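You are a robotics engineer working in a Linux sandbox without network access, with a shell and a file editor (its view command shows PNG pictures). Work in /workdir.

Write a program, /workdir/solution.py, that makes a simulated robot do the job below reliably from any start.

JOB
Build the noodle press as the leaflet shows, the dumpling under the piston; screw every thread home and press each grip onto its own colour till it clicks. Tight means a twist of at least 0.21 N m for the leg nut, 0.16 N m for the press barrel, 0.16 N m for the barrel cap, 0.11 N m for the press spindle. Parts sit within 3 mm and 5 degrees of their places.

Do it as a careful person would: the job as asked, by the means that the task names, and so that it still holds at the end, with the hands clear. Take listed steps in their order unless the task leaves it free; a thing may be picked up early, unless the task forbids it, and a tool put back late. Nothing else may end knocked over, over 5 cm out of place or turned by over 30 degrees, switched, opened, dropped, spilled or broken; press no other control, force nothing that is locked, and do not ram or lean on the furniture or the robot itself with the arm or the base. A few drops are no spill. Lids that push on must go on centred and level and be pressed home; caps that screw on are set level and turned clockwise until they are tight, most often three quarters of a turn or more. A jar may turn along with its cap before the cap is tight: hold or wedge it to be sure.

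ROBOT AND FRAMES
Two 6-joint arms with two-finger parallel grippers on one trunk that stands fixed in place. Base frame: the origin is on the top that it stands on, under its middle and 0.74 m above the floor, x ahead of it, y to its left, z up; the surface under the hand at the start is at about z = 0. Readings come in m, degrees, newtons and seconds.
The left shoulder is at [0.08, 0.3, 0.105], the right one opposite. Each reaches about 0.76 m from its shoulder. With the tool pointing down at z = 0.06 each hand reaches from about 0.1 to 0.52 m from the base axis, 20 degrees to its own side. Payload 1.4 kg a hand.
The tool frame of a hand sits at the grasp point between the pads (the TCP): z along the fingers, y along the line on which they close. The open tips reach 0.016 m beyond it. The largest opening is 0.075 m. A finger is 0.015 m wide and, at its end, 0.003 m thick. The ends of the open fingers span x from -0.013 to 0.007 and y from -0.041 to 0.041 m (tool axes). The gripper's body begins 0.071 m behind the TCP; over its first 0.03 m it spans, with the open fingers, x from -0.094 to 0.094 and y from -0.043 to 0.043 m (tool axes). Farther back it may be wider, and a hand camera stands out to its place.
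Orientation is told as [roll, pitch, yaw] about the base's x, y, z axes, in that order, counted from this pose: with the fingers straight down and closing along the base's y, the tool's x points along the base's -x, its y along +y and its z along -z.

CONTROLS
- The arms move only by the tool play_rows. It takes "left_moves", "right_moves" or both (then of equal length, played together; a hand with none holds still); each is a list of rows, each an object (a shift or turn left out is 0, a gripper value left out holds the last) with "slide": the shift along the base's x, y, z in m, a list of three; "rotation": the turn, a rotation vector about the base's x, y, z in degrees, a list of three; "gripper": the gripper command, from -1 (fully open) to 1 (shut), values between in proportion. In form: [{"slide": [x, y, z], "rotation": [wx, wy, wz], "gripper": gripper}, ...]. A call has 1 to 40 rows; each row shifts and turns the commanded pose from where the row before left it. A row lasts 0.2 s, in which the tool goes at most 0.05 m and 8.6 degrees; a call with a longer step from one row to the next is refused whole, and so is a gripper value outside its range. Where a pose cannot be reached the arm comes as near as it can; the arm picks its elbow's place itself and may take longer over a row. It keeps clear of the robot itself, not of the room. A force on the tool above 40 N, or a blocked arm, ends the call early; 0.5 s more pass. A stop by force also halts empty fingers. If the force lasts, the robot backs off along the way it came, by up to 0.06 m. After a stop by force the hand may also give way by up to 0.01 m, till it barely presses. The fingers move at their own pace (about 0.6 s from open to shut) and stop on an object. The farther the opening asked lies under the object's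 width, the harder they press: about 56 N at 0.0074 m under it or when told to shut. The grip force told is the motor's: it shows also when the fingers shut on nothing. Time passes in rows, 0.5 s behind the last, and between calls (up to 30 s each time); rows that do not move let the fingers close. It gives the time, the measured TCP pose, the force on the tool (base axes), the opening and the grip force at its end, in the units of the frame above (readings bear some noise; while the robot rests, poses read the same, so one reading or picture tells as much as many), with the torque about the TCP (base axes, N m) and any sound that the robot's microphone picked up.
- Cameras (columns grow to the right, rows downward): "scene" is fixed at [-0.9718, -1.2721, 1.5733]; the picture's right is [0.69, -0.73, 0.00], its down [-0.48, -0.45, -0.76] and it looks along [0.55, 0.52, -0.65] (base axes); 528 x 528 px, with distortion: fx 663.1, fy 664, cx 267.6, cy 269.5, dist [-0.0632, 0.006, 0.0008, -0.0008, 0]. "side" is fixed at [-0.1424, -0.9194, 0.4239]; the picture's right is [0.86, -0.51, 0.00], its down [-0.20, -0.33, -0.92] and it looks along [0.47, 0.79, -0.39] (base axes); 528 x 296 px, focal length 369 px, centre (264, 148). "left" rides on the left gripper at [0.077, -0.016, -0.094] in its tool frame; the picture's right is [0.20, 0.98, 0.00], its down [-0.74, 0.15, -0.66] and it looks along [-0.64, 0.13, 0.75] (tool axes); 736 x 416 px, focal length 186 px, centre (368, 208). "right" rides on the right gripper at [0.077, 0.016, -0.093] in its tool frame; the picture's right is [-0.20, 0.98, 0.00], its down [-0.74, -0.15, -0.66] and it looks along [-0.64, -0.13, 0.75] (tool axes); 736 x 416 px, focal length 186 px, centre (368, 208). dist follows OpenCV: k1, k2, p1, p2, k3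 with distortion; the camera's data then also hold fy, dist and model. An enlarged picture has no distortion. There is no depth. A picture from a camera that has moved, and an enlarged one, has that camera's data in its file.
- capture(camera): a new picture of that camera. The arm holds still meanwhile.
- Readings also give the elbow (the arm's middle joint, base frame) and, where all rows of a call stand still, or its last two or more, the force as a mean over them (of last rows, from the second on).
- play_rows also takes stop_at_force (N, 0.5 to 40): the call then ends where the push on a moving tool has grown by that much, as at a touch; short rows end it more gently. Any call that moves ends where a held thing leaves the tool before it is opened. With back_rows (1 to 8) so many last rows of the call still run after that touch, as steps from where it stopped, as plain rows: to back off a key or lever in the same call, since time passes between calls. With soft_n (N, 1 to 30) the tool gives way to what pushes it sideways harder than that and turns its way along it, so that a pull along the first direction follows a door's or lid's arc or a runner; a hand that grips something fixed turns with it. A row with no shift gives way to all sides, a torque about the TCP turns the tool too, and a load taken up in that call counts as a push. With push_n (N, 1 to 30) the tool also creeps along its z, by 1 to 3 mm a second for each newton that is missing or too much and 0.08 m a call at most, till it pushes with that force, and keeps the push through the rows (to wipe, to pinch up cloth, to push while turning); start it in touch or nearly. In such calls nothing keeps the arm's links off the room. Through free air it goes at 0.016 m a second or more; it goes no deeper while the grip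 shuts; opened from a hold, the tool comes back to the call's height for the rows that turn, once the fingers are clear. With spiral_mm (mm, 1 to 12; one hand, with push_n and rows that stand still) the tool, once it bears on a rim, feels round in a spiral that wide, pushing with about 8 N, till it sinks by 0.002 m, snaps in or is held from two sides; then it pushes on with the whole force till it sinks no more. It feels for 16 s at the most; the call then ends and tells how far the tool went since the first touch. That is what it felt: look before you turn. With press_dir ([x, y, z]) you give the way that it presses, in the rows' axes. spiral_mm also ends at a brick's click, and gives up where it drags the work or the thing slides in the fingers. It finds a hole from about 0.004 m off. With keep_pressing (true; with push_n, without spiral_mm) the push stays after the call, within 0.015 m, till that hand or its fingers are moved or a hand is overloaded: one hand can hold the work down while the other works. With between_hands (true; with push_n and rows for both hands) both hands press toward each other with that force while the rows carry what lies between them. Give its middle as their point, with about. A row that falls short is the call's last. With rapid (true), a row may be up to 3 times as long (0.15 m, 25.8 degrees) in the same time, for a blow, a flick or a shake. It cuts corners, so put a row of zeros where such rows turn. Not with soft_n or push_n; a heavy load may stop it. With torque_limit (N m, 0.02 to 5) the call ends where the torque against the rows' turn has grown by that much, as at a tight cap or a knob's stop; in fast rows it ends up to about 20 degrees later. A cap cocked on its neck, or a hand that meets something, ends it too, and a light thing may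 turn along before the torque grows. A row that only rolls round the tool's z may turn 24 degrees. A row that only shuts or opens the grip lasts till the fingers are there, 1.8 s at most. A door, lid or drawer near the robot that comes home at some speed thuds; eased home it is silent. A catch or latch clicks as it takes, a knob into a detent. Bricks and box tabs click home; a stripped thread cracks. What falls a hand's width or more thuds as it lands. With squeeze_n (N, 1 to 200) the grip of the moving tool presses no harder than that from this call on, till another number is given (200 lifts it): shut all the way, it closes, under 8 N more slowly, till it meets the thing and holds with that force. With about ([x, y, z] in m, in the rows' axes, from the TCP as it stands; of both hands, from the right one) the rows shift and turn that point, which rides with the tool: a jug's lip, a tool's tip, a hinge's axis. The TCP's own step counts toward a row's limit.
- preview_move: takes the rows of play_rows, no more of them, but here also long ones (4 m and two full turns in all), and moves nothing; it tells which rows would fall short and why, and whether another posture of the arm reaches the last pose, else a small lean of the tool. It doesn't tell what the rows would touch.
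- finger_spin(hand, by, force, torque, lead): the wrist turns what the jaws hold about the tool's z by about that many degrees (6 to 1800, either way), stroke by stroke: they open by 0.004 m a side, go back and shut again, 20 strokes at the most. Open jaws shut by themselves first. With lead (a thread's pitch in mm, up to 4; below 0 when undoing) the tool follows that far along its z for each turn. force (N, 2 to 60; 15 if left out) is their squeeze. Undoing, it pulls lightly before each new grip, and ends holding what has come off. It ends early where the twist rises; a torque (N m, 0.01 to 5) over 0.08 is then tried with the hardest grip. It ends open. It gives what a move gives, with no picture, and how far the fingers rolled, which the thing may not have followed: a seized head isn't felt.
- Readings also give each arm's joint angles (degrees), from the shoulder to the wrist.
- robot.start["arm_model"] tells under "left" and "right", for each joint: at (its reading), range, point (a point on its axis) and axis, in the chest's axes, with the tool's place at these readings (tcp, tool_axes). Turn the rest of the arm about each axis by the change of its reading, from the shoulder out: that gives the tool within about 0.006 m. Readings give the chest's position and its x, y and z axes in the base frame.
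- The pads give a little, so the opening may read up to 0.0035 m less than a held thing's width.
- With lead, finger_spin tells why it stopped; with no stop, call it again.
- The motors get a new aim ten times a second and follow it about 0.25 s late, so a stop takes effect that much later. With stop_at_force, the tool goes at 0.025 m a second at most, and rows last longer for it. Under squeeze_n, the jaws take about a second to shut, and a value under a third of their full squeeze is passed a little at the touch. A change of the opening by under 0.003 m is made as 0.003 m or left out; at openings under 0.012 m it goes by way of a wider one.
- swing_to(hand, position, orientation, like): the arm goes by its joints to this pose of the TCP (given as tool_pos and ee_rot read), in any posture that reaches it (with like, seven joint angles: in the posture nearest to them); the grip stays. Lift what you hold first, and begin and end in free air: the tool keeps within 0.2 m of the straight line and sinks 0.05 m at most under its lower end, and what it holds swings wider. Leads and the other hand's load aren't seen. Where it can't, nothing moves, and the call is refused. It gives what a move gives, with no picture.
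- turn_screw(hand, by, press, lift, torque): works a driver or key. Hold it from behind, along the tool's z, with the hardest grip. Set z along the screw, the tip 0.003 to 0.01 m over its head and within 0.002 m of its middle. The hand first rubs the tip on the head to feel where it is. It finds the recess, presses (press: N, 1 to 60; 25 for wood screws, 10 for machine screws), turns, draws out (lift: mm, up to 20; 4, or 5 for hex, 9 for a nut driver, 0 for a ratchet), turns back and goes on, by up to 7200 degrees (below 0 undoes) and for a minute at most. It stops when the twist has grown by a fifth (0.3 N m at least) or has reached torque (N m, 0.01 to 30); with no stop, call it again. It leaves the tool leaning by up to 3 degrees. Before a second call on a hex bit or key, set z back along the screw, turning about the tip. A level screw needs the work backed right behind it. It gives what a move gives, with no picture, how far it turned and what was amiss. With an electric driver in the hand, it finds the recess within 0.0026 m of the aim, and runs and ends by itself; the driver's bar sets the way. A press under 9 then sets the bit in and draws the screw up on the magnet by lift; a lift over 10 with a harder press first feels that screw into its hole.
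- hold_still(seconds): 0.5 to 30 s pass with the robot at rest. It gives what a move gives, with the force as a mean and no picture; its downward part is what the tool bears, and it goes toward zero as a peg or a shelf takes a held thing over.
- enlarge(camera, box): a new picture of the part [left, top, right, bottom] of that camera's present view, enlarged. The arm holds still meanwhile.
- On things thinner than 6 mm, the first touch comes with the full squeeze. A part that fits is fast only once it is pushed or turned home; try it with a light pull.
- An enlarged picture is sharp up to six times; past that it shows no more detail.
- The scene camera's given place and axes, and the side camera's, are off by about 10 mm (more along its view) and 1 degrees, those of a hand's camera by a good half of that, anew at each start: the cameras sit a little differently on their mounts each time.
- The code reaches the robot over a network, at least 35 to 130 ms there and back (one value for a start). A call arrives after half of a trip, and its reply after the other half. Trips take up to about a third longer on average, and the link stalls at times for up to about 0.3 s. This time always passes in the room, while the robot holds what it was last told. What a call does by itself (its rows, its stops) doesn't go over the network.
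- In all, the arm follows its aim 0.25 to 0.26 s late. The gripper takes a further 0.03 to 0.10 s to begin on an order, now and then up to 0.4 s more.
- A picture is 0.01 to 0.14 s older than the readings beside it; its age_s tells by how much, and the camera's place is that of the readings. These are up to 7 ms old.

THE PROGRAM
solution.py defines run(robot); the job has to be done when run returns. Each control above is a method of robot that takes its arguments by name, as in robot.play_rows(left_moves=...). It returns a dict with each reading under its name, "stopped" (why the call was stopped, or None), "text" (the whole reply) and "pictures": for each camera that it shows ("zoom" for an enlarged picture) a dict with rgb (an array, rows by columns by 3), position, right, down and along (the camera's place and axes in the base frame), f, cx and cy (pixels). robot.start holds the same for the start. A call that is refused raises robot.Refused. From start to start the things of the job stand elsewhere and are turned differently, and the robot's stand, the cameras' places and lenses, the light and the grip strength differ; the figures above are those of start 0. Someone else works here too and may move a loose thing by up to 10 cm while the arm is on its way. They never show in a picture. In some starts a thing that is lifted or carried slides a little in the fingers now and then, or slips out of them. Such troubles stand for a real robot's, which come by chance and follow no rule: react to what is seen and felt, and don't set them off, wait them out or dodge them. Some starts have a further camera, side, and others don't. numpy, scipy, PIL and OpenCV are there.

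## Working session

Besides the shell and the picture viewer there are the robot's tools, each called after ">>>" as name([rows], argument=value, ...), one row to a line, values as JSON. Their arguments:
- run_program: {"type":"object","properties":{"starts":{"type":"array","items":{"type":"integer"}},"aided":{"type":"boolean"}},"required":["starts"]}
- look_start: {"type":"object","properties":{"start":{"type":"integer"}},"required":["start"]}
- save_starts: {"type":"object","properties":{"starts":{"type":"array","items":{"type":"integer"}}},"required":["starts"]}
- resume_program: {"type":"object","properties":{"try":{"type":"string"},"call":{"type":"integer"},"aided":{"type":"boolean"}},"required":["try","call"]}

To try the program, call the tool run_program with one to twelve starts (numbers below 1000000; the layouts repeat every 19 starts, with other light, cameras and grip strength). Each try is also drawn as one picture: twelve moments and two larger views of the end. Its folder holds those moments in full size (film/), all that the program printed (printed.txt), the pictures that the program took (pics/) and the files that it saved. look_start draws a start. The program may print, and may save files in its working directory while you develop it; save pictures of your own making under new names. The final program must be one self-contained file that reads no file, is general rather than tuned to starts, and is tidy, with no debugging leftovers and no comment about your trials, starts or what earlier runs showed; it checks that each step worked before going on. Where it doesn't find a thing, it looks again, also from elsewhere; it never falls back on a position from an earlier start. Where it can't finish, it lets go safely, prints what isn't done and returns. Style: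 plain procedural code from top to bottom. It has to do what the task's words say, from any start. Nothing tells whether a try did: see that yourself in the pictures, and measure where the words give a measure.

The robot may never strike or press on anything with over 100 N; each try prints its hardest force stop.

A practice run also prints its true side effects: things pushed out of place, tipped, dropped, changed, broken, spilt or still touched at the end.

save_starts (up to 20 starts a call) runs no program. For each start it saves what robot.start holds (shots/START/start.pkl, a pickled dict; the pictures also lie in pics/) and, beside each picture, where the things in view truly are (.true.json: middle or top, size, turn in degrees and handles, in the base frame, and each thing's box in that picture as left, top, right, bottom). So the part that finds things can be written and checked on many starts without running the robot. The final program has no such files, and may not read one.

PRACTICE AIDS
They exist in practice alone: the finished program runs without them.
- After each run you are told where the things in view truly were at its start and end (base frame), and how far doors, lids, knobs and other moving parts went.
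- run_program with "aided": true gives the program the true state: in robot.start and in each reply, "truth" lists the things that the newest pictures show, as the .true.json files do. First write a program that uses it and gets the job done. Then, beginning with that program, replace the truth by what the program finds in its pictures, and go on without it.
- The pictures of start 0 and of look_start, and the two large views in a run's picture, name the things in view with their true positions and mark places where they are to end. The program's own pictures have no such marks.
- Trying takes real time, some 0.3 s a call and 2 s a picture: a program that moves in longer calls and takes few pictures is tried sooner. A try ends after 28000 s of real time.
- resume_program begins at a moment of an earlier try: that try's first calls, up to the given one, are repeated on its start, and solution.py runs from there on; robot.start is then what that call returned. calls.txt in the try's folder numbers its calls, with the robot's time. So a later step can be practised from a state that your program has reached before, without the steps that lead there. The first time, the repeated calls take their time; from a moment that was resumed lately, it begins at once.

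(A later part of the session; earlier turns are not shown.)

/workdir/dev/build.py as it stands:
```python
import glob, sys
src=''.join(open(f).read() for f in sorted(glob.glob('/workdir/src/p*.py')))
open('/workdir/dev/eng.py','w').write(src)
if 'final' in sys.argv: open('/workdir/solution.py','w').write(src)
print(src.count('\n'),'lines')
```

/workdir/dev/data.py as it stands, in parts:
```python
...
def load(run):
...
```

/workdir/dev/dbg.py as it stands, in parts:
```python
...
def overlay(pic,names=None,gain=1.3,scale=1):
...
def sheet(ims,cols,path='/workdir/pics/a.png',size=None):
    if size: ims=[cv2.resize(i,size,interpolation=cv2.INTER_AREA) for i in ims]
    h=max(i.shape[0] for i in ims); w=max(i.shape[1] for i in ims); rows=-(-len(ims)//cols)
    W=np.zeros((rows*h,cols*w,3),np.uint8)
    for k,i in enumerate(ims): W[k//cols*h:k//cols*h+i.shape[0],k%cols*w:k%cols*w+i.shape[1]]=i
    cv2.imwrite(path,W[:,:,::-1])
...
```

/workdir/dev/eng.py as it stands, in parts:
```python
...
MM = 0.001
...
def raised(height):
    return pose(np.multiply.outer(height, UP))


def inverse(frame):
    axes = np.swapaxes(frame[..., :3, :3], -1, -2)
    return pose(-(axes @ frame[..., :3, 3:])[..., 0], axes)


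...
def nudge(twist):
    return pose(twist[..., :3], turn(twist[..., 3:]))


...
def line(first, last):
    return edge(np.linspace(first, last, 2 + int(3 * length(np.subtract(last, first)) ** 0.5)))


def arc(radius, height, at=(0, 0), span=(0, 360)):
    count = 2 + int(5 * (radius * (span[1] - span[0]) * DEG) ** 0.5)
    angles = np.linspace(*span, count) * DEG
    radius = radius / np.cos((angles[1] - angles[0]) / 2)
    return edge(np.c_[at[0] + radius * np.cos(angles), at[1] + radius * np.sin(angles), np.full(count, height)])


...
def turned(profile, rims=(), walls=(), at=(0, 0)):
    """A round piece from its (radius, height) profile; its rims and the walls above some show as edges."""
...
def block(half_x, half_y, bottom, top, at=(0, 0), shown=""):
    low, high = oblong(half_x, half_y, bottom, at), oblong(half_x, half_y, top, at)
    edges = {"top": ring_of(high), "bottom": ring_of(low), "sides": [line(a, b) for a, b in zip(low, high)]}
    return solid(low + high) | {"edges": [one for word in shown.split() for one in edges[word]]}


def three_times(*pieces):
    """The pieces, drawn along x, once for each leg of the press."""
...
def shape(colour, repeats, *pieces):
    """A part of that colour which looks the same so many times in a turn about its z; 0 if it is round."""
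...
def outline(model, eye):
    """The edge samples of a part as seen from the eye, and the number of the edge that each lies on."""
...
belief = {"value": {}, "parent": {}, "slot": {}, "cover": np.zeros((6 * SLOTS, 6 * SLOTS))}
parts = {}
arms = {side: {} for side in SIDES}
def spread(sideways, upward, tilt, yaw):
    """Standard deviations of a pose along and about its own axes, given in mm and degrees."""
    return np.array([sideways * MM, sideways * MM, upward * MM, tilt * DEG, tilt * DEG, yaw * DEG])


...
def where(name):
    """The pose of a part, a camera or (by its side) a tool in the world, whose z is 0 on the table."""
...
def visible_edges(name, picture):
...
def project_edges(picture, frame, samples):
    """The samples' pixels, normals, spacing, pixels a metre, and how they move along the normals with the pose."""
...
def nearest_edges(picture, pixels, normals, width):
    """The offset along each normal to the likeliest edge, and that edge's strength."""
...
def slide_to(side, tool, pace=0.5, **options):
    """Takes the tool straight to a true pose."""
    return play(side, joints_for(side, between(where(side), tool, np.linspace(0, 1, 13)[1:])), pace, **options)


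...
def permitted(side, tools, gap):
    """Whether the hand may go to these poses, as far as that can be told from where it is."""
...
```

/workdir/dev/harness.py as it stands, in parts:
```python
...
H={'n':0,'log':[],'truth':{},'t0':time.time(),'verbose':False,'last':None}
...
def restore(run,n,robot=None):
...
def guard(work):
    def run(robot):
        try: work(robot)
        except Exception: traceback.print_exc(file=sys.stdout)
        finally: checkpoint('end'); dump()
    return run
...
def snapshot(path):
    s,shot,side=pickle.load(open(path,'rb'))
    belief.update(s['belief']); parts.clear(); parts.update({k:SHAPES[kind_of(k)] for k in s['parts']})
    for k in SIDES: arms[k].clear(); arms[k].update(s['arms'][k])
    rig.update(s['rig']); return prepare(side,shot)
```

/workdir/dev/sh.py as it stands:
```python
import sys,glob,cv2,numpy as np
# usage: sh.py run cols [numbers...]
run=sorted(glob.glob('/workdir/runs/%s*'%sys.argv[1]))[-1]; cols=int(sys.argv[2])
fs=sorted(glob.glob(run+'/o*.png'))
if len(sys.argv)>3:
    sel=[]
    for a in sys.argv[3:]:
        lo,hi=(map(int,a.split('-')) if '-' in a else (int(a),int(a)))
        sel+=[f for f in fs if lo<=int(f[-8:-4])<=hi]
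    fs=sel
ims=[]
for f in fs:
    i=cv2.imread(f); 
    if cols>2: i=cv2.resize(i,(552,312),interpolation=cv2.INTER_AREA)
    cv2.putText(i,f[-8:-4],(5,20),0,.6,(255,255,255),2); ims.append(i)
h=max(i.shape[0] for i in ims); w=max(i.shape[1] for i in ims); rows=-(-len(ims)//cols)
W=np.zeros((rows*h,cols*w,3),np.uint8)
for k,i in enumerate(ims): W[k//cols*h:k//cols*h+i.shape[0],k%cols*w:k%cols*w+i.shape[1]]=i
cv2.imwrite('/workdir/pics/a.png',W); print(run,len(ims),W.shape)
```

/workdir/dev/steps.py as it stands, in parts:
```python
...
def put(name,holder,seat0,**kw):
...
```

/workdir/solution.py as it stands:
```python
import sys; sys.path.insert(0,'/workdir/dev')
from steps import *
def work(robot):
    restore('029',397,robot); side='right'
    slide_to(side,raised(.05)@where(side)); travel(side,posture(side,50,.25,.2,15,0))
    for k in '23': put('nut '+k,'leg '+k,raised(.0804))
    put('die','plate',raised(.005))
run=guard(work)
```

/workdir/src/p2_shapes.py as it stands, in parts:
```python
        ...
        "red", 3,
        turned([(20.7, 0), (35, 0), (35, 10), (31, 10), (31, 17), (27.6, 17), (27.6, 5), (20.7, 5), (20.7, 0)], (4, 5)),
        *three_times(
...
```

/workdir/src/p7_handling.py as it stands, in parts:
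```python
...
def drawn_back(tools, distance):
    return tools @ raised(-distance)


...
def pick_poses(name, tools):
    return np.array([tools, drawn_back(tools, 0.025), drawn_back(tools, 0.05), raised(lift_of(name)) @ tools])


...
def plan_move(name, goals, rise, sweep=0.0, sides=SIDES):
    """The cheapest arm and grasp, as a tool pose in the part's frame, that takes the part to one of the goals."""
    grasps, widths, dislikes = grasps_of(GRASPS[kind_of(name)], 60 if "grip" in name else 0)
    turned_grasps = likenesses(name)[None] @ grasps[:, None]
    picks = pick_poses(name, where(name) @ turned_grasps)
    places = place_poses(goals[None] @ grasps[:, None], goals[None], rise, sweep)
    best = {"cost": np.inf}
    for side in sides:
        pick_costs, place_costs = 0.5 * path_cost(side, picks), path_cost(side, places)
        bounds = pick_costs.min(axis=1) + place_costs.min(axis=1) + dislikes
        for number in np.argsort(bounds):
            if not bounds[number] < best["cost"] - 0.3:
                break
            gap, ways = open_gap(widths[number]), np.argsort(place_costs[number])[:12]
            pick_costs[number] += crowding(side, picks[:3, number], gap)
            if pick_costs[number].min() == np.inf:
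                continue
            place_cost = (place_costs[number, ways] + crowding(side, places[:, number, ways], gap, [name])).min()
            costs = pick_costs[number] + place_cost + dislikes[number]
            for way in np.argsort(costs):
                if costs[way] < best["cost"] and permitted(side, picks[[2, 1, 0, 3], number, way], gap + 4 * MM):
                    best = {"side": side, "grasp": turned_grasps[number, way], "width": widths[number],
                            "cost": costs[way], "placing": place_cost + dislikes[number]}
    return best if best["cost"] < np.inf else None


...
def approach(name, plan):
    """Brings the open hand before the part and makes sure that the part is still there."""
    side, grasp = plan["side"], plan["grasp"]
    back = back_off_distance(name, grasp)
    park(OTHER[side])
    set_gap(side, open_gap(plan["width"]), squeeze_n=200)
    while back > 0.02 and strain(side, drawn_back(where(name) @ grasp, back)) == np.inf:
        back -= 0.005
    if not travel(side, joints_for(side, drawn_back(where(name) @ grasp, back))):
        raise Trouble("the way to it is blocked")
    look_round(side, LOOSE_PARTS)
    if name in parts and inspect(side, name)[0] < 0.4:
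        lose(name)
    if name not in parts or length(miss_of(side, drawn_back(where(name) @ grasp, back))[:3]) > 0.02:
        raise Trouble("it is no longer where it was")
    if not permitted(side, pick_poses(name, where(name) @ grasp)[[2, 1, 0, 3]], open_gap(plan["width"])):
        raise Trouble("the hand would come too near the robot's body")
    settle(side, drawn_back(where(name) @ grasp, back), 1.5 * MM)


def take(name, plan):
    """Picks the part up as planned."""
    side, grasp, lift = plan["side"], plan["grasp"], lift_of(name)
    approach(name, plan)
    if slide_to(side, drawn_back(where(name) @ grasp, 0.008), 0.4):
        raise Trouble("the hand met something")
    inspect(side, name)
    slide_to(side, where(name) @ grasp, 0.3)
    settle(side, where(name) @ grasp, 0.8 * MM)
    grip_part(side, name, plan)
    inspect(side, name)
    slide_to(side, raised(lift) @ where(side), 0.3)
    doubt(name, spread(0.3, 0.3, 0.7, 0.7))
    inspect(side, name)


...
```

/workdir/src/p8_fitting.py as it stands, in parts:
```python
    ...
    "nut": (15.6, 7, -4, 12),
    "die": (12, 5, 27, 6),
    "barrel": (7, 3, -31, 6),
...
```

>>> resume_program(try="029_start0", call=397, aided=true)

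```text
start 0: the program ran to its end; ended at 638 s after 802 calls; force stops 0; side effects: none; picture: runs/039_start0/film.png
truly, at the start (base frame, m): press base middle [0.271, -0.11, 0.018], turned -90.0 degrees; noodle dish middle [0.197, 0.315, 0.014], turned 89.0 degrees; press leg middle [0.377, -0.289, 0.054], turned -90.0 degrees; press leg middle [0.377, -0.339, 0.054], turned -90.0 degrees; press leg middle [0.377, -0.389, 0.054], turned -90.0 degrees; press top plate middle [0.161, 0.113, 0.009], turned -107.0 degrees; noodle die middle [0.176, -0.401, 0.008], turned -166.0 degrees; rice dumpling middle [0.484, 0.149, 0.02], turned 95.0 degrees; press piston middle [0.246, -0.279, 0.015], turned -157.0 degrees; leg nut middle [0.416, -0.161, 0.007], turned 70.0 degrees; leg nut middle [0.004, -0.213, 0.007], turned 132.0 degrees; leg nut middle [0.032, -0.11, 0.007], turned -141.0 degrees; press barrel middle [0.343, 0.299, 0.039], turned 100.0 degrees; barrel cap middle [0.2, -0.536, 0.014], turned -172.0 degrees; press spindle middle [0.377, -0.449, 0.046], turned 0.0 degrees; red spindle grip middle [0.272, -0.39, 0.011], turned -85.0 degrees
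truly, at the end (base frame, m): press base middle [0.271, -0.11, 0.018], turned -90.0 degrees; noodle dish middle [0.272, -0.111, 0.028], turned 84.0 degrees; press leg middle [0.232, -0.179, 0.062], turned -31.0 degrees; press leg middle [0.351, -0.109, 0.062], turned -90.0 degrees; press leg middle [0.23, -0.04, 0.062], turned -60.0 degrees; press top plate middle [0.291, -0.11, 0.093], turned -90.0 degrees; noodle die middle [0.176, -0.401, 0.008], turned -166.0 degrees; rice dumpling middle [0.484, 0.149, 0.02], turned 95.0 degrees; press piston middle [0.246, -0.279, 0.015], turned -157.0 degrees; leg nut middle [0.232, -0.179, 0.101], turned 117.0 degrees; leg nut middle [0.004, -0.213, 0.007], turned 132.0 degrees; leg nut middle [0.032, -0.11, 0.007], turned -141.0 degrees; press barrel middle [0.343, 0.299, 0.039], turned 100.0 degrees; barrel cap middle [0.2, -0.536, 0.014], turned -172.0 degrees; press spindle middle [0.378, -0.449, 0.046], turned -1.0 degrees; red spindle grip middle [0.272, -0.39, 0.011], turned -85.0 degrees
[404] take nut 2 right cost 2.00 placing 1.46 tilt 23
[412] Trouble the hand would come too near the robot's body
[675] Trouble no grasp was found
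[935] Trouble no grasp was found
[1199] Trouble no grasp was found
Traceback (most recent call last):
  File "/workdir/dev/harness.py", line 56, in run
    try: work(robot)
         ~~~~^^^^^^^
  File "solution.py", line 6, in work
    for k in '23': put('nut '+k,'leg '+k,raised(.0804))
                   ~~~^^^^^^^^^^^^^^^^^^^^^^^^^^^^^^^^^
  File "/workdir/dev/steps.py", line 80, in put
    try: side,seat=bring(name,holder,seat0@likenesses('nut' if name=='spindle' else name)); break
                   ~~~~~^^^^^^^^^^^^^^^^^^^^^^^^^^^^^^^^^^^^^^^^^^^^^^^^^^^^^^^^^^^^^^^^^^
  File "/workdir/dev/eng.py", line 1839, in bring
    raise Trouble("no grasp was found")
eng.Trouble: no grasp was found
== [1199] end  sim 560 real 151 (waiting 120)
```

```bash
cd /workdir; python - <<'E'
p='src/p7_handling.py'; s=open(p).read()
s=s.replace('picks[[2, 1, 0, 3], number, way]','picks[2::-1, number, way]')
s=s.replace('pick_poses(name, where(name) @ grasp)[[2, 1, 0, 3]]','pick_poses(name, where(name) @ grasp)[2::-1]')
s=s.replace('''    slide_to(side, raised(lift) @ where(side), 0.3)
''','''    lifted = raised(lift) @ where(side)
    slide_to(side, lifted if permitted(side, lifted[None], arms[side]["gap"]) else drawn_back(where(side), 0.045), 0.3)
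''')
open(p,'w').write(s)
E
python dev/build.py
```

```text
1842 lines
```

>>> resume_program(try="029_start0", call=397, aided=true)

```text
start 0: the program ran to its end; ended at 890 s after 239 calls; force stops 0; side effects: none; picture: runs/040_start0/film.png
truly, at the start (base frame, m): press base middle [0.271, -0.11, 0.018], turned -90.0 degrees; noodle dish middle [0.197, 0.315, 0.014], turned 89.0 degrees; press leg middle [0.377, -0.289, 0.054], turned -90.0 degrees; press leg middle [0.377, -0.339, 0.054], turned -90.0 degrees; press leg middle [0.377, -0.389, 0.054], turned -90.0 degrees; press top plate middle [0.161, 0.113, 0.009], turned -107.0 degrees; noodle die middle [0.176, -0.401, 0.008], turned -166.0 degrees; rice dumpling middle [0.484, 0.149, 0.02], turned 95.0 degrees; press piston middle [0.246, -0.279, 0.015], turned -157.0 degrees; leg nut middle [0.416, -0.161, 0.007], turned 70.0 degrees; leg nut middle [0.004, -0.213, 0.007], turned 132.0 degrees; leg nut middle [0.032, -0.11, 0.007], turned -141.0 degrees; press barrel middle [0.343, 0.299, 0.039], turned 100.0 degrees; barrel cap middle [0.2, -0.536, 0.014], turned -172.0 degrees; press spindle middle [0.377, -0.449, 0.046], turned 0.0 degrees; red spindle grip middle [0.272, -0.39, 0.011], turned -85.0 degrees
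truly, at the end (base frame, m): press base middle [0.271, -0.109, 0.018], turned -90.0 degrees; noodle dish middle [0.272, -0.111, 0.028], turned 84.0 degrees; press leg middle [0.231, -0.179, 0.062], turned -31.0 degrees; press leg middle [0.351, -0.109, 0.062], turned -93.0 degrees; press leg middle [0.23, -0.041, 0.062], turned -62.0 degrees; press top plate middle [0.29, -0.109, 0.092], turned -90.0 degrees; noodle die middle [0.27, -0.109, 0.101], turned -34.0 degrees; rice dumpling middle [0.484, 0.149, 0.02], turned 95.0 degrees; press piston middle [0.246, -0.279, 0.015], turned -157.0 degrees; leg nut middle [0.231, -0.179, 0.101], turned 117.0 degrees; leg nut middle [0.351, -0.109, 0.101], turned 72.0 degrees; leg nut middle [0.23, -0.041, 0.101], turned -151.0 degrees; press barrel middle [0.343, 0.299, 0.039], turned 100.0 degrees; barrel cap middle [0.2, -0.536, 0.014], turned -172.0 degrees; press spindle middle [0.378, -0.449, 0.046], turned -1.0 degrees; red spindle grip middle [0.272, -0.39, 0.011], turned -85.0 degrees
.2 -114. ]
== [505] nut 2  sim 700 real 201 (waiting 195)
[507] take nut 3 right cost 0.72 placing 0.39 tilt 8
[537] t730 entered after 7 calls F [1.1 1.4 0.8] T [0.   0.06 0.05] gap 26.0/56N [ 1.2  0.5 11.6  0.7 -0.5 -0.1]
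[539] t732 low F [1.4 2.6 4.5] T [-0.04  0.05  0.03] gap 26.0/56N [ 0.5  0.1  5.9  0.6 -0.6 -0.1]
[540] t735 first 118 of 120 F [-0.3  1.3  4.7] T [ 0.18 -0.4   0.05] gap 25.8/56N [   0.3   -1.2    5.5   -0.2   -0.3 -118.3]
[547] tilt0 228/230 sum 346 10.8s F [0.8, 2.5, 1.8] 0.1 [ 0.1 -0.2  6.4] hand [ 1.2 -1.4 -1.2] [(-124.0, 0, 0.1)]
[552] tilt0 233/235 sum 580 11.0s F [1.1, 0.4, 1.2] 0.07 [ 0.1 -0.2  5.6] hand [-0.9 -0.8 -1.1] [(6.0, 0, 0.099)]
[556] tilt0 231/235 sum 811 9.8s F [2.0, 1.6, 1.7] 0.03 [0.  0.  4.2] hand [ 0.  -0.   0.1] [(138.0, 0, 0.099)]
[558] tilt0 230/235 sum 1041 8.9s F [1.4, 0.3, 2.4] 0.06 [0.  0.  3.4] hand [ 0.6  1.4 -0. ] [(-87.0, 1, 0.098)]
[564] tilt0 228/230 sum 1269 11.2s F [1.4, 0.9, 3.6] 0.03 [-0.1 -0.   2.6] hand [ 1.2 -1.4 -1.5] [(58.0, 1, 0.097)]
[569] tilt0 233/235 sum 1502 11.2s F [1.9, 1.8, 3.3] 0.04 [-0.1 -0.   1.8] hand [ 0.6 -1.2 -1. ] [(-173.0, 1, 0.096)]
[575] tilt0 233/235 sum 1735 11.4s F [2.0, 2.4, 0.2] 0.04 [-0.3 -0.1  1.1] hand [-0.4 -0.8 -0.4] [(-36.0, 1, 0.095)]
[580] tilt0 235/235 sum 1970 11.1s F [0.9, 1.3, 1.3] 0.06 [-0.2 -0.1  0.3] hand [ 0.1 -0.6  1.4] [(94.0, 0, 0.095)]
[586] tilt0 234/235 sum 2204 11.2s F [3.6, 1.2, 2.1] 0.2 [-0.2 -0.1 -0.4] hand [-0.1 -1.5 -1. ] [(-129.0, 0, 0.094)]
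   [591] stopped in row 5 (right hand): the torque grew by the amount asked; the commanded pose is now the measured one
[591] tilt0 28/235 sum 2232 9.0s F [-0.9, 2.2, 3.3] -0.11 [-0.2 -0.1 -0.5] hand [-0.  -0.3 -0.5] [(-147.0, 0, 0.094)]
[597] t849 tight True F [ 0.6 -2.   0.2] T [0.03 0.09 0.6 ] gap 26.9/56N [ -0.1  -0.1  -1.1  -0.1  -0.4 -77.4]
[600] t852 free F [-0.7 -1.3 -2.1] T [0.02 0.04 0.05] gap 38.8/0N [ -0.1  -0.1  -1.   -0.   -0.2 -84.8]
== [600] nut 3  sim 852 real 365 (waiting 354)
[602] take die right cost 0.81 placing 0.61 tilt 15
[632] t887 entered after 7 calls F [-2.6 -2.7 -2.9] T [-0.03 -0.02 -0.02] gap 52.2/56N [-1.8 -0.8  6.8  0.4  0.4 -0.5]
[633] t888 low F [-0.6 -0.1  2.5] T [-0.04 -0.05 -0.01] gap 52.2/56N [-1.3 -0.   5.8  0.5  0.3 -0.6]
[636] t890 free F [ 0.3 -0.6 -1.8] T [ 0.02 -0.09  0.04] gap 64.3/0N [-0.6  0.2  4.9 -3.8 -0.8 -2.1]
[([0.27, -0.109, 0.101], -34.0, 0, [0.094, 0.109])]
== [636] die  sim 890 real 398 (waiting 385)
== [636] end  sim 890 real 398 (waiting 385)
```

```bash
cd /workdir; python - <<'E'
p='src/p2_shapes.py'; s=open(p).read()
s=s.replace('(27.6, 5), (20.7, 5), (20.7, 0)]','(27.6, 10), (20.7, 10), (20.7, 0)]')
open(p,'w').write(s)
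p='src/p8_fitting.py'; s=open(p).read()
s=s.replace('"die": (12, 5, 27, 6)','"die": (7, 0, 27, 6)')
open(p,'w').write(s)
E
python dev/build.py
cat > solution.py <<'E'
import sys; sys.path.insert(0,'/workdir/dev')
from steps import *
def work(robot):
    restore('040',636,robot); side='right'; H['show']=1
    put('barrel','plate',raised(.010),tight=False,most=8)
run=guard(work)
E
```

```text
1842 lines
```

>>> resume_program(try="040_start0", call=636, aided=true)

```text
start 0: the program ran to its end; ended at 995 s after 98 calls; force stops 0; side effects: np barrel is still touched; picture: runs/041_start0/film.png
truly, at the start (base frame, m): press base middle [0.271, -0.11, 0.018], turned -90.0 degrees; noodle dish middle [0.197, 0.315, 0.014], turned 89.0 degrees; press leg middle [0.377, -0.289, 0.054], turned -90.0 degrees; press leg middle [0.377, -0.339, 0.054], turned -90.0 degrees; press leg middle [0.377, -0.389, 0.054], turned -90.0 degrees; press top plate middle [0.161, 0.113, 0.009], turned -107.0 degrees; noodle die middle [0.176, -0.401, 0.008], turned -166.0 degrees; rice dumpling middle [0.484, 0.149, 0.02], turned 95.0 degrees; press piston middle [0.246, -0.279, 0.015], turned -157.0 degrees; leg nut middle [0.416, -0.161, 0.007], turned 70.0 degrees; leg nut middle [0.004, -0.213, 0.007], turned 132.0 degrees; leg nut middle [0.032, -0.11, 0.007], turned -141.0 degrees; press barrel middle [0.343, 0.299, 0.039], turned 100.0 degrees; barrel cap middle [0.2, -0.536, 0.014], turned -172.0 degrees; press spindle middle [0.377, -0.449, 0.046], turned 0.0 degrees; red spindle grip middle [0.272, -0.39, 0.011], turned -85.0 degrees
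truly, at the end (base frame, m): press base middle [0.271, -0.109, 0.018], turned -90.0 degrees; noodle dish middle [0.272, -0.111, 0.028], turned 84.0 degrees; press leg middle [0.232, -0.179, 0.062], turned -31.0 degrees; press leg middle [0.351, -0.109, 0.062], turned -93.0 degrees; press leg middle [0.231, -0.04, 0.062], turned -60.0 degrees; press top plate middle [0.29, -0.109, 0.093], turned -90.0 degrees; noodle die middle [0.176, -0.401, 0.008], turned -166.0 degrees; rice dumpling middle [0.484, 0.149, 0.02], turned 95.0 degrees; press piston middle [0.246, -0.279, 0.015], turned -157.0 degrees; leg nut middle [0.232, -0.179, 0.101], turned 117.0 degrees; leg nut middle [0.351, -0.109, 0.101], turned 71.0 degrees; leg nut middle [0.275, 0.108, 0.007], turned -131.0 degrees; press barrel middle [0.271, -0.109, 0.144], turned 108.0 degrees; barrel cap middle [0.2, -0.536, 0.014], turned -172.0 degrees; press spindle middle [0.378, -0.449, 0.046], turned -1.0 degrees; red spindle grip middle [0.272, -0.39, 0.011], turned -85.0 degrees
[636] take barrel right cost 4.88 placing 1.31 tilt 53
   [639] barrel 0.73 dumpling 0.69
   [640] barrel 0.40
   [645] barrel 0.30
   [651] barrel 0.36
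   [653] barrel 0.36
   [655] plate 0.69 barrel 0.53
   [663] plate 0.60 barrel 0.54
   [671] plate 0.63 barrel 0.45
   [679] plate 0.59 barrel 0.50
   [687] plate 0.62 barrel 0.49
   [695] plate 0.57 barrel 0.32
   [703] plate 0.61 barrel 0.52
   [711] plate 0.64 barrel 0.50
   [719] plate 0.64 barrel 0.33
   [727] plate 0.67 barrel 0.48
[734] t995 entered after 80 calls F [-0.5 -0.3 -5.9] T [ 0.   -0.07  0.04] gap 53.6/53N [ 1.   0.9 10.1  0.2  0.4  0.2]
Traceback (most recent call last):
  File "/workdir/dev/harness.py", line 56, in run
    try: work(robot)
         ~~~~^^^^^^^
  File "solution.py", line 5, in work
    put('barrel','plate',raised(.010),tight=False,most=8)
    ~~~^^^^^^^^^^^^^^^^^^^^^^^^^^^^^^^^^^^^^^^^^^^^^^^^^^
  File "/workdir/dev/steps.py", line 86, in put
    tell('entered after %d calls'%(H['n']-n),side,name,where(holder)@seat); assert ok
                                                                                   ^^
AssertionError
== [734] end  sim 995 real 450 (waiting 139)
```

```bash
cd /workdir; python dev/sh.py 041 3 640 645 651 655 663 727; python - <<'E'
import pickle,numpy as np
L=pickle.load(open('runs/041_start0/log.pkl','rb'))
for n,c,k,d in L:
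    if c=='play_rows' and 652<n<680:
        b=[t for t in d.get('truth',[]) if 'barrel' in t['name'] and 'cap' not in t['name']]
        print(n,len(k['right_moves']),np.round(np.sum([r.get('slide',[0,0,0]) for r in k['right_moves']],axis=0)*1000,1),np.round(np.array(d['right_tool_pos'])*1000,1),d['right_wrist_force'],d['stopped'],[(t['centre'],t['tilt'],t['foot_top_z']) for t in b])
E
```

```text
/workdir/runs/041_start0 6 (624, 1656, 3)
654 14 [ -71.2 -402.6   93.2] [ 273.9 -110.3  162.4] [1.7, 2.1, -2.4] None [([0.271, -0.109, 0.159], 3, [0.117, 0.201])]
656 3 [-5.2  5.4 -9.4] [ 260.9 -104.8  151.7] [2.0, 0.8, -1.8] None [([0.259, -0.105, 0.149], 5, [0.106, 0.191])]
657 1 [ 7.2  0.5 -1.9] [ 267.3 -104.2  150.5] [0.3, -1.0, -1.9] None [([0.265, -0.104, 0.148], 7, [0.104, 0.191])]
658 1 [ 0.8 -0.1 -3.2] [ 269.3 -104.3  147.2] [0.9, 0.0, -1.7] None [([0.267, -0.104, 0.144], 7, [0.101, 0.188])]
659 1 [-1.2  0.  -3.6] [ 271.6 -104.1  144.7] [1.4, 0.3, 0.6] None [([0.269, -0.103, 0.142], 7, [0.098, 0.186])]
660 4 [ 1.7 -9.  -1.2] [ 272.6 -109.2  144.1] [-3.3, 1.7, -5.0] None [([0.269, -0.108, 0.141], 4, [0.099, 0.183])]
661 4 [-1.1  2.3 -6.7] [ 271.8 -109.7  140.7] [-1.1, -7.5, 11.0] None [([0.27, -0.11, 0.139], 0, [0.1, 0.178])]
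662 3 [ 0.8 -2.2  9.6] [ 274.1 -111.6  144.8] [-1.8, 0.1, -5.7] None [([0.271, -0.11, 0.142], 1, [0.103, 0.181])]
664 3 [-1.1  8.6  8.1] [ 273.3 -101.8  154.5] [-1.3, -1.2, -5.4] None [([0.271, -0.102, 0.151], 4, [0.109, 0.193])]
665 1 [-1.  -0.8 -4.8] [ 273.  -103.1  152. ] [0.2, -0.1, -2.2] None [([0.271, -0.103, 0.149], 5, [0.107, 0.192])]
666 1 [-0.7  0.6 -4.8] [ 269.9 -104.8  145. ] [0.5, 0.1, -0.4] None [([0.268, -0.105, 0.142], 6, [0.098, 0.186])]
667 1 [ 2.4  2.3 -1.5] [ 271.4 -103.2  142. ] [2.1, -0.8, -2.1] None [([0.27, -0.103, 0.139], 5, [0.096, 0.182])]
668 4 [ 0.9 -8.8  1.4] [ 276.  -109.4  144.7] [0.7, 2.1, -5.0] None [([0.273, -0.108, 0.142], 4, [0.1, 0.184])]
669 4 [ 0.4  2.  -7.5] [ 276.3 -108.7  141.4] [-3.0, -1.7, 7.5] None [([0.274, -0.109, 0.14], 0, [0.101, 0.179])]
670 3 [-3.5 -2.5  8.7] [ 271.8 -110.2  145.2] [-1.7, -0.1, -5.6] None [([0.269, -0.11, 0.142], 2, [0.102, 0.183])]
672 3 [-5.8  2.7  7.7] [ 261.8 -108.5  151.7] [2.5, -0.9, -1.8] None [([0.26, -0.109, 0.149], 6, [0.105, 0.193])]
673 1 [ 3.6  1.5 -2. ] [ 264.  -108.3  148.2] [2.1, -0.5, -2.2] None [([0.262, -0.109, 0.145], 7, [0.101, 0.19])]
674 1 [ 1.4  1.3 -1.1] [ 267.6 -107.8  148.3] [-0.4, 0.2, -0.8] None [([0.265, -0.107, 0.145], 7, [0.101, 0.19])]
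675 1 [-1.7  0.2 -4.9] [ 269.  -106.8  144.1] [1.6, 0.6, -1.2] None [([0.266, -0.106, 0.141], 7, [0.097, 0.186])]
676 3 [ 5.1 -5.4 -0.8] [ 271.6 -108.8  143.6] [-3.9, 1.4, -5.5] None [([0.268, -0.108, 0.141], 4, [0.098, 0.183])]
677 4 [-2.1  1.7 -6.2] [ 272.1 -109.   141.2] [1.3, -6.4, 4.6] None [([0.27, -0.11, 0.139], 0, [0.1, 0.178])]
678 2 [ 0.6 -2.6  9.1] [ 274.6 -111.4  146. ] [0.3, 0.9, -4.6] None [([0.271, -0.11, 0.143], 1, [0.103, 0.182])]
```

View /workdir/pics/a.png

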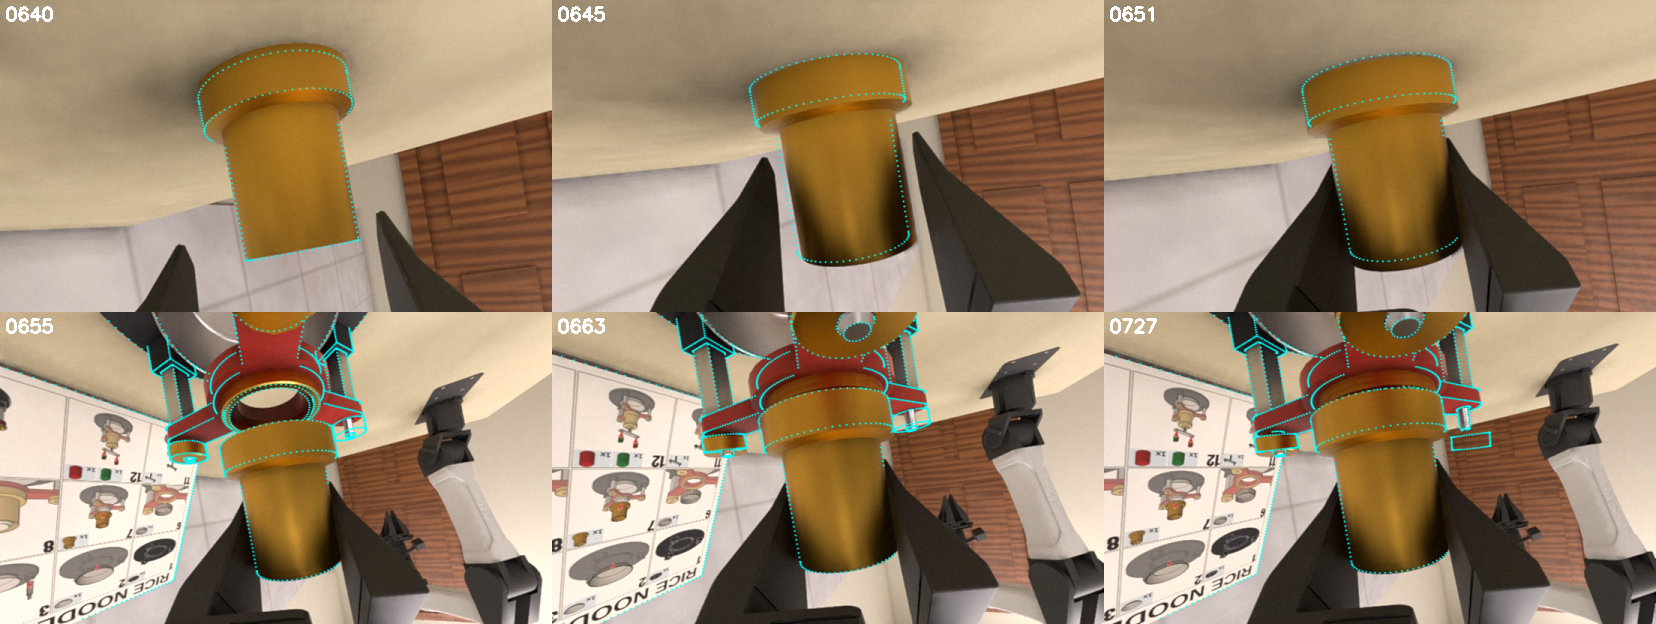

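```bash
cd /workdir; python - <<'E'
import cv2,numpy as np,pickle
ims=[]
for n in (651,663):
    a=cv2.imread('runs/041_start0/o%04d.png'%n); s,shot,side=pickle.load(open('runs/041_start0/s%04d.pkl'%n,'rb'))
    b=shot['rgb'][:,:,::-1]
    ims.append(np.hstack([cv2.resize(x[40:400,200:560],None,fx=2,fy=2,interpolation=cv2.INTER_CUBIC) for x in (a,b)]))
cv2.imwrite('pics/a.png',np.vstack(ims))
E
cat dev/dbg.py; ls runs/040_start0 runs/041_start0 | head -40; tail -5 runs/041_start0/calls.txt; sed -n '395,402p' runs/041_start0/calls.txt
```

```text
import pickle, numpy as np, cv2
import eng
from eng import *
NAMES={'press base':'base','noodle dish':'dish','press leg':'leg','press top plate':'plate','noodle die':'die','rice dumpling':'dumpling','press piston':'piston','leg nut':'nut','press barrel':'barrel','barrel cap':'cap','press spindle':'spindle','red spindle grip':'red grip','green spindle grip':'green grip'}
def truth_poses(truth):
    out={}
    for t in truth:
        if t['name'] not in NAMES: continue
        k=NAMES[t['name']]; R=spin(2,t['yaw']*DEG); c=np.array(t['centre'],float)
        if 'grip' in k and t['tilt']>45: T=pose([c[0],c[1],0.0102])@R@spin(1,90*DEG)@raised(-0.014)
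        else: T=pose([c[0],c[1],max(t['foot_top_z'][0],0)])@R
        if k=='plate': T=T@pose([0,-0.02,0])
        if k in('leg','nut'): k+=' %d'%(1+sum(n.startswith(k) for n in out))
        out[k]=T
    return out
def read_q(reply,side):
    ax=Rotation.from_euler("xyz",reply[side+"_ee_rot"],degrees=True).as_matrix()
    return solve_chain(pose(np.array(reply[side+"_tool_pos"])-ROOT[side],ax)@DOWNWARD)
def overlay(pic,names=None,gain=1.3,scale=1):
    im=cv2.convertScaleAbs(pic['rgb'],alpha=gain); im=cv2.resize(im,None,fx=scale,fy=scale,interpolation=cv2.INTER_CUBIC)
    C=inverse(where(pic['side']+' camera'))
    for n in names or parts:
        if not parts[n]['edges']: continue
        s,_=visible_edges(n,pic)
        if not len(s): continue
        u=(pixels_of(pic,apply(C@where(n),s[:,:3]))+.5)*scale-.5
        for p in u: cv2.circle(im,(int(p[0]*16),int(p[1]*16)),10,(0,255,255),-1,cv2.LINE_AA,4)
    return im
def sheet(ims,cols,path='/workdir/pics/a.png',size=None):
    if size: ims=[cv2.resize(i,size,interpolation=cv2.INTER_AREA) for i in ims]
    h=max(i.shape[0] for i in ims); w=max(i.shape[1] for i in ims); rows=-(-len(ims)//cols)
    W=np.zeros((rows*h,cols*w,3),np.uint8)
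    for k,i in enumerate(ims): W[k//cols*h:k//cols*h+i.shape[0],k%cols*w:k%cols*w+i.shape[1]]=i
    cv2.imwrite(path,W[:,:,::-1])
def mmdeg(t): return np.round(np.r_[t[:3]/MM,t[3:]/DEG],2)
np.set_printoptions(suppress=True,linewidth=200,precision=3)
runs/040_start0:
calls.txt
ck_505.pkl
ck_600.pkl
ck_636.pkl
film
film.png
log.pkl
pics
printed.txt
solution.py

runs/041_start0:
calls.txt
ck_734.pkl
film
film.png
log.pkl
o0639.png
o0640.png
o0645.png
o0651.png
o0653.png
o0655.png
o0663.png
o0671.png
o0679.png
o0687.png
o0695.png
o0703.png
o0711.png
o0719.png
o0727.png
pics
printed.txt
s0639.pkl
s0640.pkl
s0645.pkl
s0651.pkl
s0653.pkl
730 990.3 s play_rows
731 991.1 s play_rows
732 992.5 s play_rows
733 993.9 s play_rows
734 995.1 s play_rows
395 529.2 s play_rows
396 530.0 s play_rows
397 531.0 s play_rows
398 532.6 s play_rows
399 532.6 s preview_move
400 534.6 s play_rows
401 536.2 s play_rows
402 536.2 s preview_move
```

View /workdir/pics/a.png

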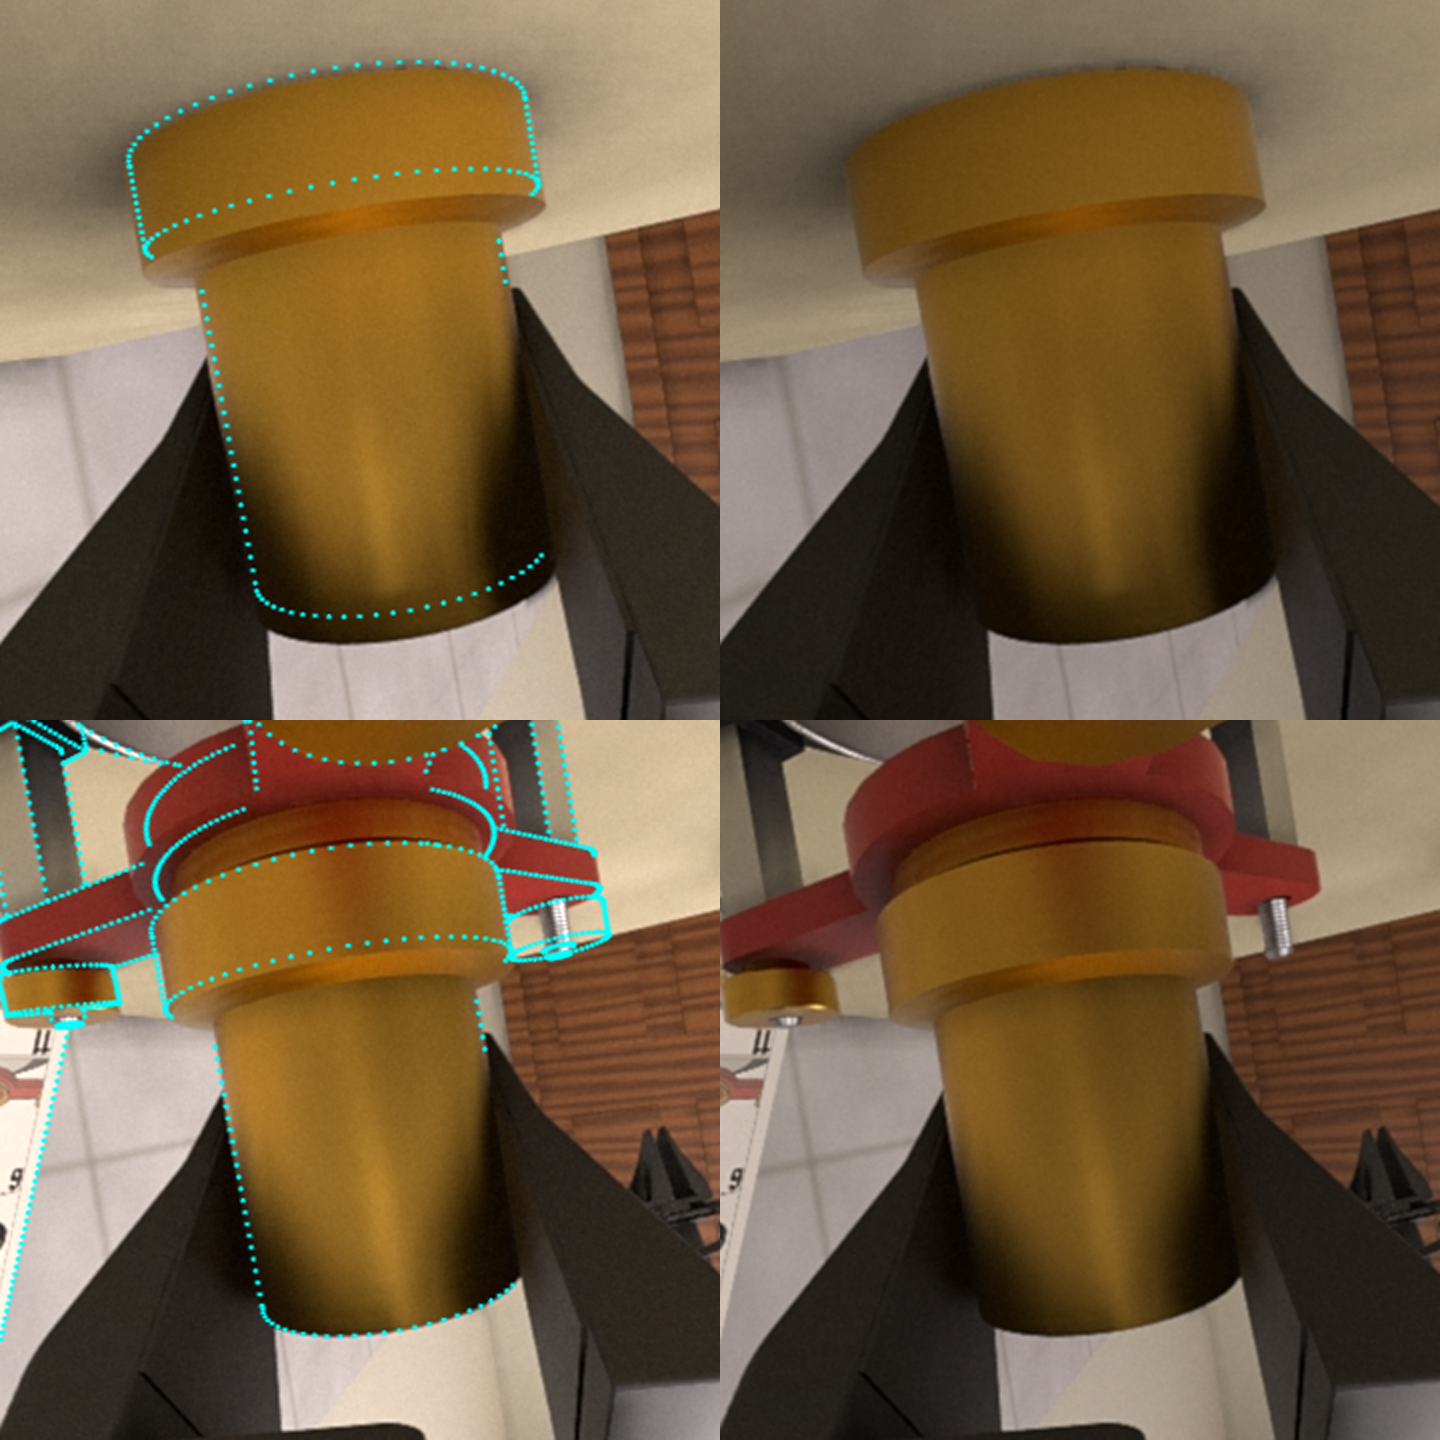

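```bash
cd /workdir/dev; cat > dims.py <<'E'
from harness import *
import copy, glob
from scipy.optimize import least_squares
def refit(name,make,p0,paths,free=None,loosen=(2,2,1.5,1.5),show=True,widths=(6,4,3,2,1.5,1.2)):
    """joint fit of shape parameters and per-picture poses"""
    data=[]
    for path in paths:
        pic=snapshot(path)
        if name not in parts: continue
        cam=pic['side']+' camera'
        data.append(dict(pic=pic,T=inverse(where(cam))@where(name),path=path,x=np.zeros(6)))
    p=np.array(p0,float); sd=spread(*loosen)
    for w in widths:
        n=len(p); A=[];b=[]
        for k,d in enumerate(data):
            pic=snapshot(d['path']); cam=pic['side']+' camera'; T=d['T']@nudge(d['x'])
            belief['value'][name]=inverse(where(belief['parent'][name]))@where(cam)@T
            parts[name]=make(*p); eye=inverse(T)[:3,3]
            s0,num=outline(parts[name],eye); vis,_=visible_edges(name,pic)
            keep=(np.abs(s0[:,None,:3]-vis[None,:,:3]).sum(2)<1e-9).any(1) if len(vis) else np.zeros(len(s0),bool)
            if keep.sum()<10: continue
            px,nr,sp,sc,mv=project_edges(pic,T,s0[keep]); near=max(1,.17*MM*sc.mean())
            off,st=nearest_edges(pic,px,nr,w*near)
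            J=np.zeros((keep.sum(),n+6*len(data))); J[:,n+6*k:n+6*k+6]=mv
            for i in range(n):
                q=p.copy(); q[i]+=.002; s1,_=outline(make(*q),eye)
                if len(s1)==len(s0): J[:,i]=((project_edges(pic,T,s1[keep])[0]-px)*nr).sum(1)/.002
            wt=np.sqrt(np.minimum(sp,6)/6*np.minimum(st/.05,1))/(1+(off/(.6*w*near))**2)/near
            A.append(J*wt[:,None]); b.append(off*wt)
            P=np.zeros((6,J.shape[1])); P[:,n+6*k:n+6*k+6]=np.diag(1/sd); A.append(P); b.append(-d['x']/sd)
            d['good']=np.mean((st>pic['faint'])&(abs(off)<1.2*near)); d['im']=overlay(pic,[name])
        P=np.zeros((n,n+6*len(data))); P[:,:n]=np.diag([1/2 if free is None or i in free else 1e3 for i in range(n)]); A.append(P); b.append(P[:,:n]@(np.array(p0)-p))
        x=np.linalg.lstsq(np.vstack(A),np.concatenate(b),rcond=None)[0]; p+=x[:n]
        for k,d in enumerate(data): d['x']+=x[n+6*k:n+6*k+6]
    print(name,p.round(2),'good',np.round([d.get('good',0) for d in data],2))
    if show: sheet([d['im'] for d in data if 'im' in d][:9],3,size=(552,312))
    return p
def snaps(run,*calls):
    all_=sorted(glob.glob(f'/workdir/runs/{run}*/s0*.pkl')+glob.glob(f'/workdir/runs/{run}*/s1*.pkl'))
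    return [a for a in all_ if not calls or int(a[-8:-4]) in calls]
E
python - <<'E'
from dims import *
def barrel(R,h,h2,r,H,ri):
    return shape("brass",0,turned([(31.5,0),(R,0),(R,h),(r,h2),(r,H),(ri,H),(ri,15),(31.5,15),(31.5,0)],(1,2,3,4,5),(1,3)))
refit('barrel',barrel,[35.7,18,18.5,27.5,78,24.7],snaps('041',640,645,651,655,663,671,695,727),free=(0,1,2,5))
def plate(R,ro,H,ri,w):
    a=np.degrees(np.arcsin(13/38))+3
    return shape("red",3,turned([(20.7,0),(R,0),(R,10),(ro,10),(ro,H),(ri,H),(ri,10),(20.7,10),(20.7,0)],(3,4,5)),
        *three_times(block(23.5,w,0,10,(56.5,0)),turned([(w,0),(w,10),(5,10),(5,0),(w,0)],(2,),at=(80,0)),
            {"edges":[one for z in (0,10) for one in (arc(w,z,(80,0),(-90,90)),arc(R,z,span=(25,95)),line((38,w,z),(80,w,z)),line((38,-w,z),(80,-w,z)))]}))
refit('plate',plate,[38,31,17,27.6,13],snaps('041',655,663,671,695,727)+snaps('021')[-12:],show=False)
E
ls /workdir/runs/021*/ | head -20; python - <<'E'
import json,glob
for t in json.load(open(glob.glob('/workdir/shots/0/pics/*scene.true.json')[0])):
    print({k:v for k,v in t.items() if k not in('box',)}) if isinstance(t,dict) else print(t)
E
```

```text
barrel [35.43 17.12 19.11 27.5  78.   24.7 ] good [0.92 0.77 0.68 0.92 0.92 0.88 0.86 0.88]
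plate [39.3  31.72 17.41 27.56 13.09] good [0.89 0.91 0.91 0.88 0.9 ]
calls.txt
ck_179.pkl
ck_222.pkl
ck_266.pkl
ck_301.pkl
film
film.png
log.pkl
o0271.png
o0272.png
o0277.png
o0283.png
o0285.png
o0289.png
o0301.png
pics
printed.txt
solution.py
time_s
things
```

```bash
cd /workdir; python - <<'E'
import json,glob
seen=set()
for f in glob.glob('/workdir/shots/0/pics/*.true.json'):
  for t in json.load(open(f))['things']:
    if t['name'] not in seen: seen.add(t['name']); print({k:v for k,v in t.items() if k not in('box','centre','yaw')})
E
```

```text
{'name': 'press base', 'size': [0.2, 0.2, 0.036], 'tilt': 0, 'foot_top_z': [0.0, 0.036]}
{'name': 'noodle dish', 'size': [0.113, 0.11, 0.029], 'tilt': 0, 'foot_top_z': [0.0, 0.029]}
{'name': 'press leg', 'size': [0.014, 0.014, 0.096], 'tilt': 0, 'foot_top_z': [0.006, 0.102]}
{'name': 'press top plate', 'size': [0.164, 0.146, 0.017], 'tilt': 0, 'foot_top_z': [0.0, 0.017]}
{'name': 'noodle die', 'size': [0.054, 0.054, 0.015], 'tilt': 0, 'foot_top_z': [0.0, 0.015]}
{'name': 'rice dumpling', 'size': [0.042, 0.042, 0.036], 'tilt': 8, 'foot_top_z': [-0.002, 0.042]}
{'name': 'press piston', 'size': [0.048, 0.048, 0.03], 'tilt': 0, 'foot_top_z': [0.0, 0.03]}
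{'name': 'leg nut', 'size': [0.028, 0.028, 0.014], 'tilt': 0, 'foot_top_z': [0.0, 0.014]}
{'name': 'press barrel', 'size': [0.072, 0.072, 0.078], 'tilt': 0, 'foot_top_z': [0.0, 0.078]}
{'name': 'barrel cap', 'size': [0.062, 0.062, 0.027], 'tilt': 0, 'foot_top_z': [0.0, 0.027]}
{'name': 'press spindle', 'size': [0.104, 0.016, 0.079], 'tilt': 0, 'foot_top_z': [0.006, 0.085]}
{'name': 'red spindle grip', 'size': [0.021, 0.021, 0.028], 'tilt': 90, 'foot_top_z': [0.0, 0.021]}
```

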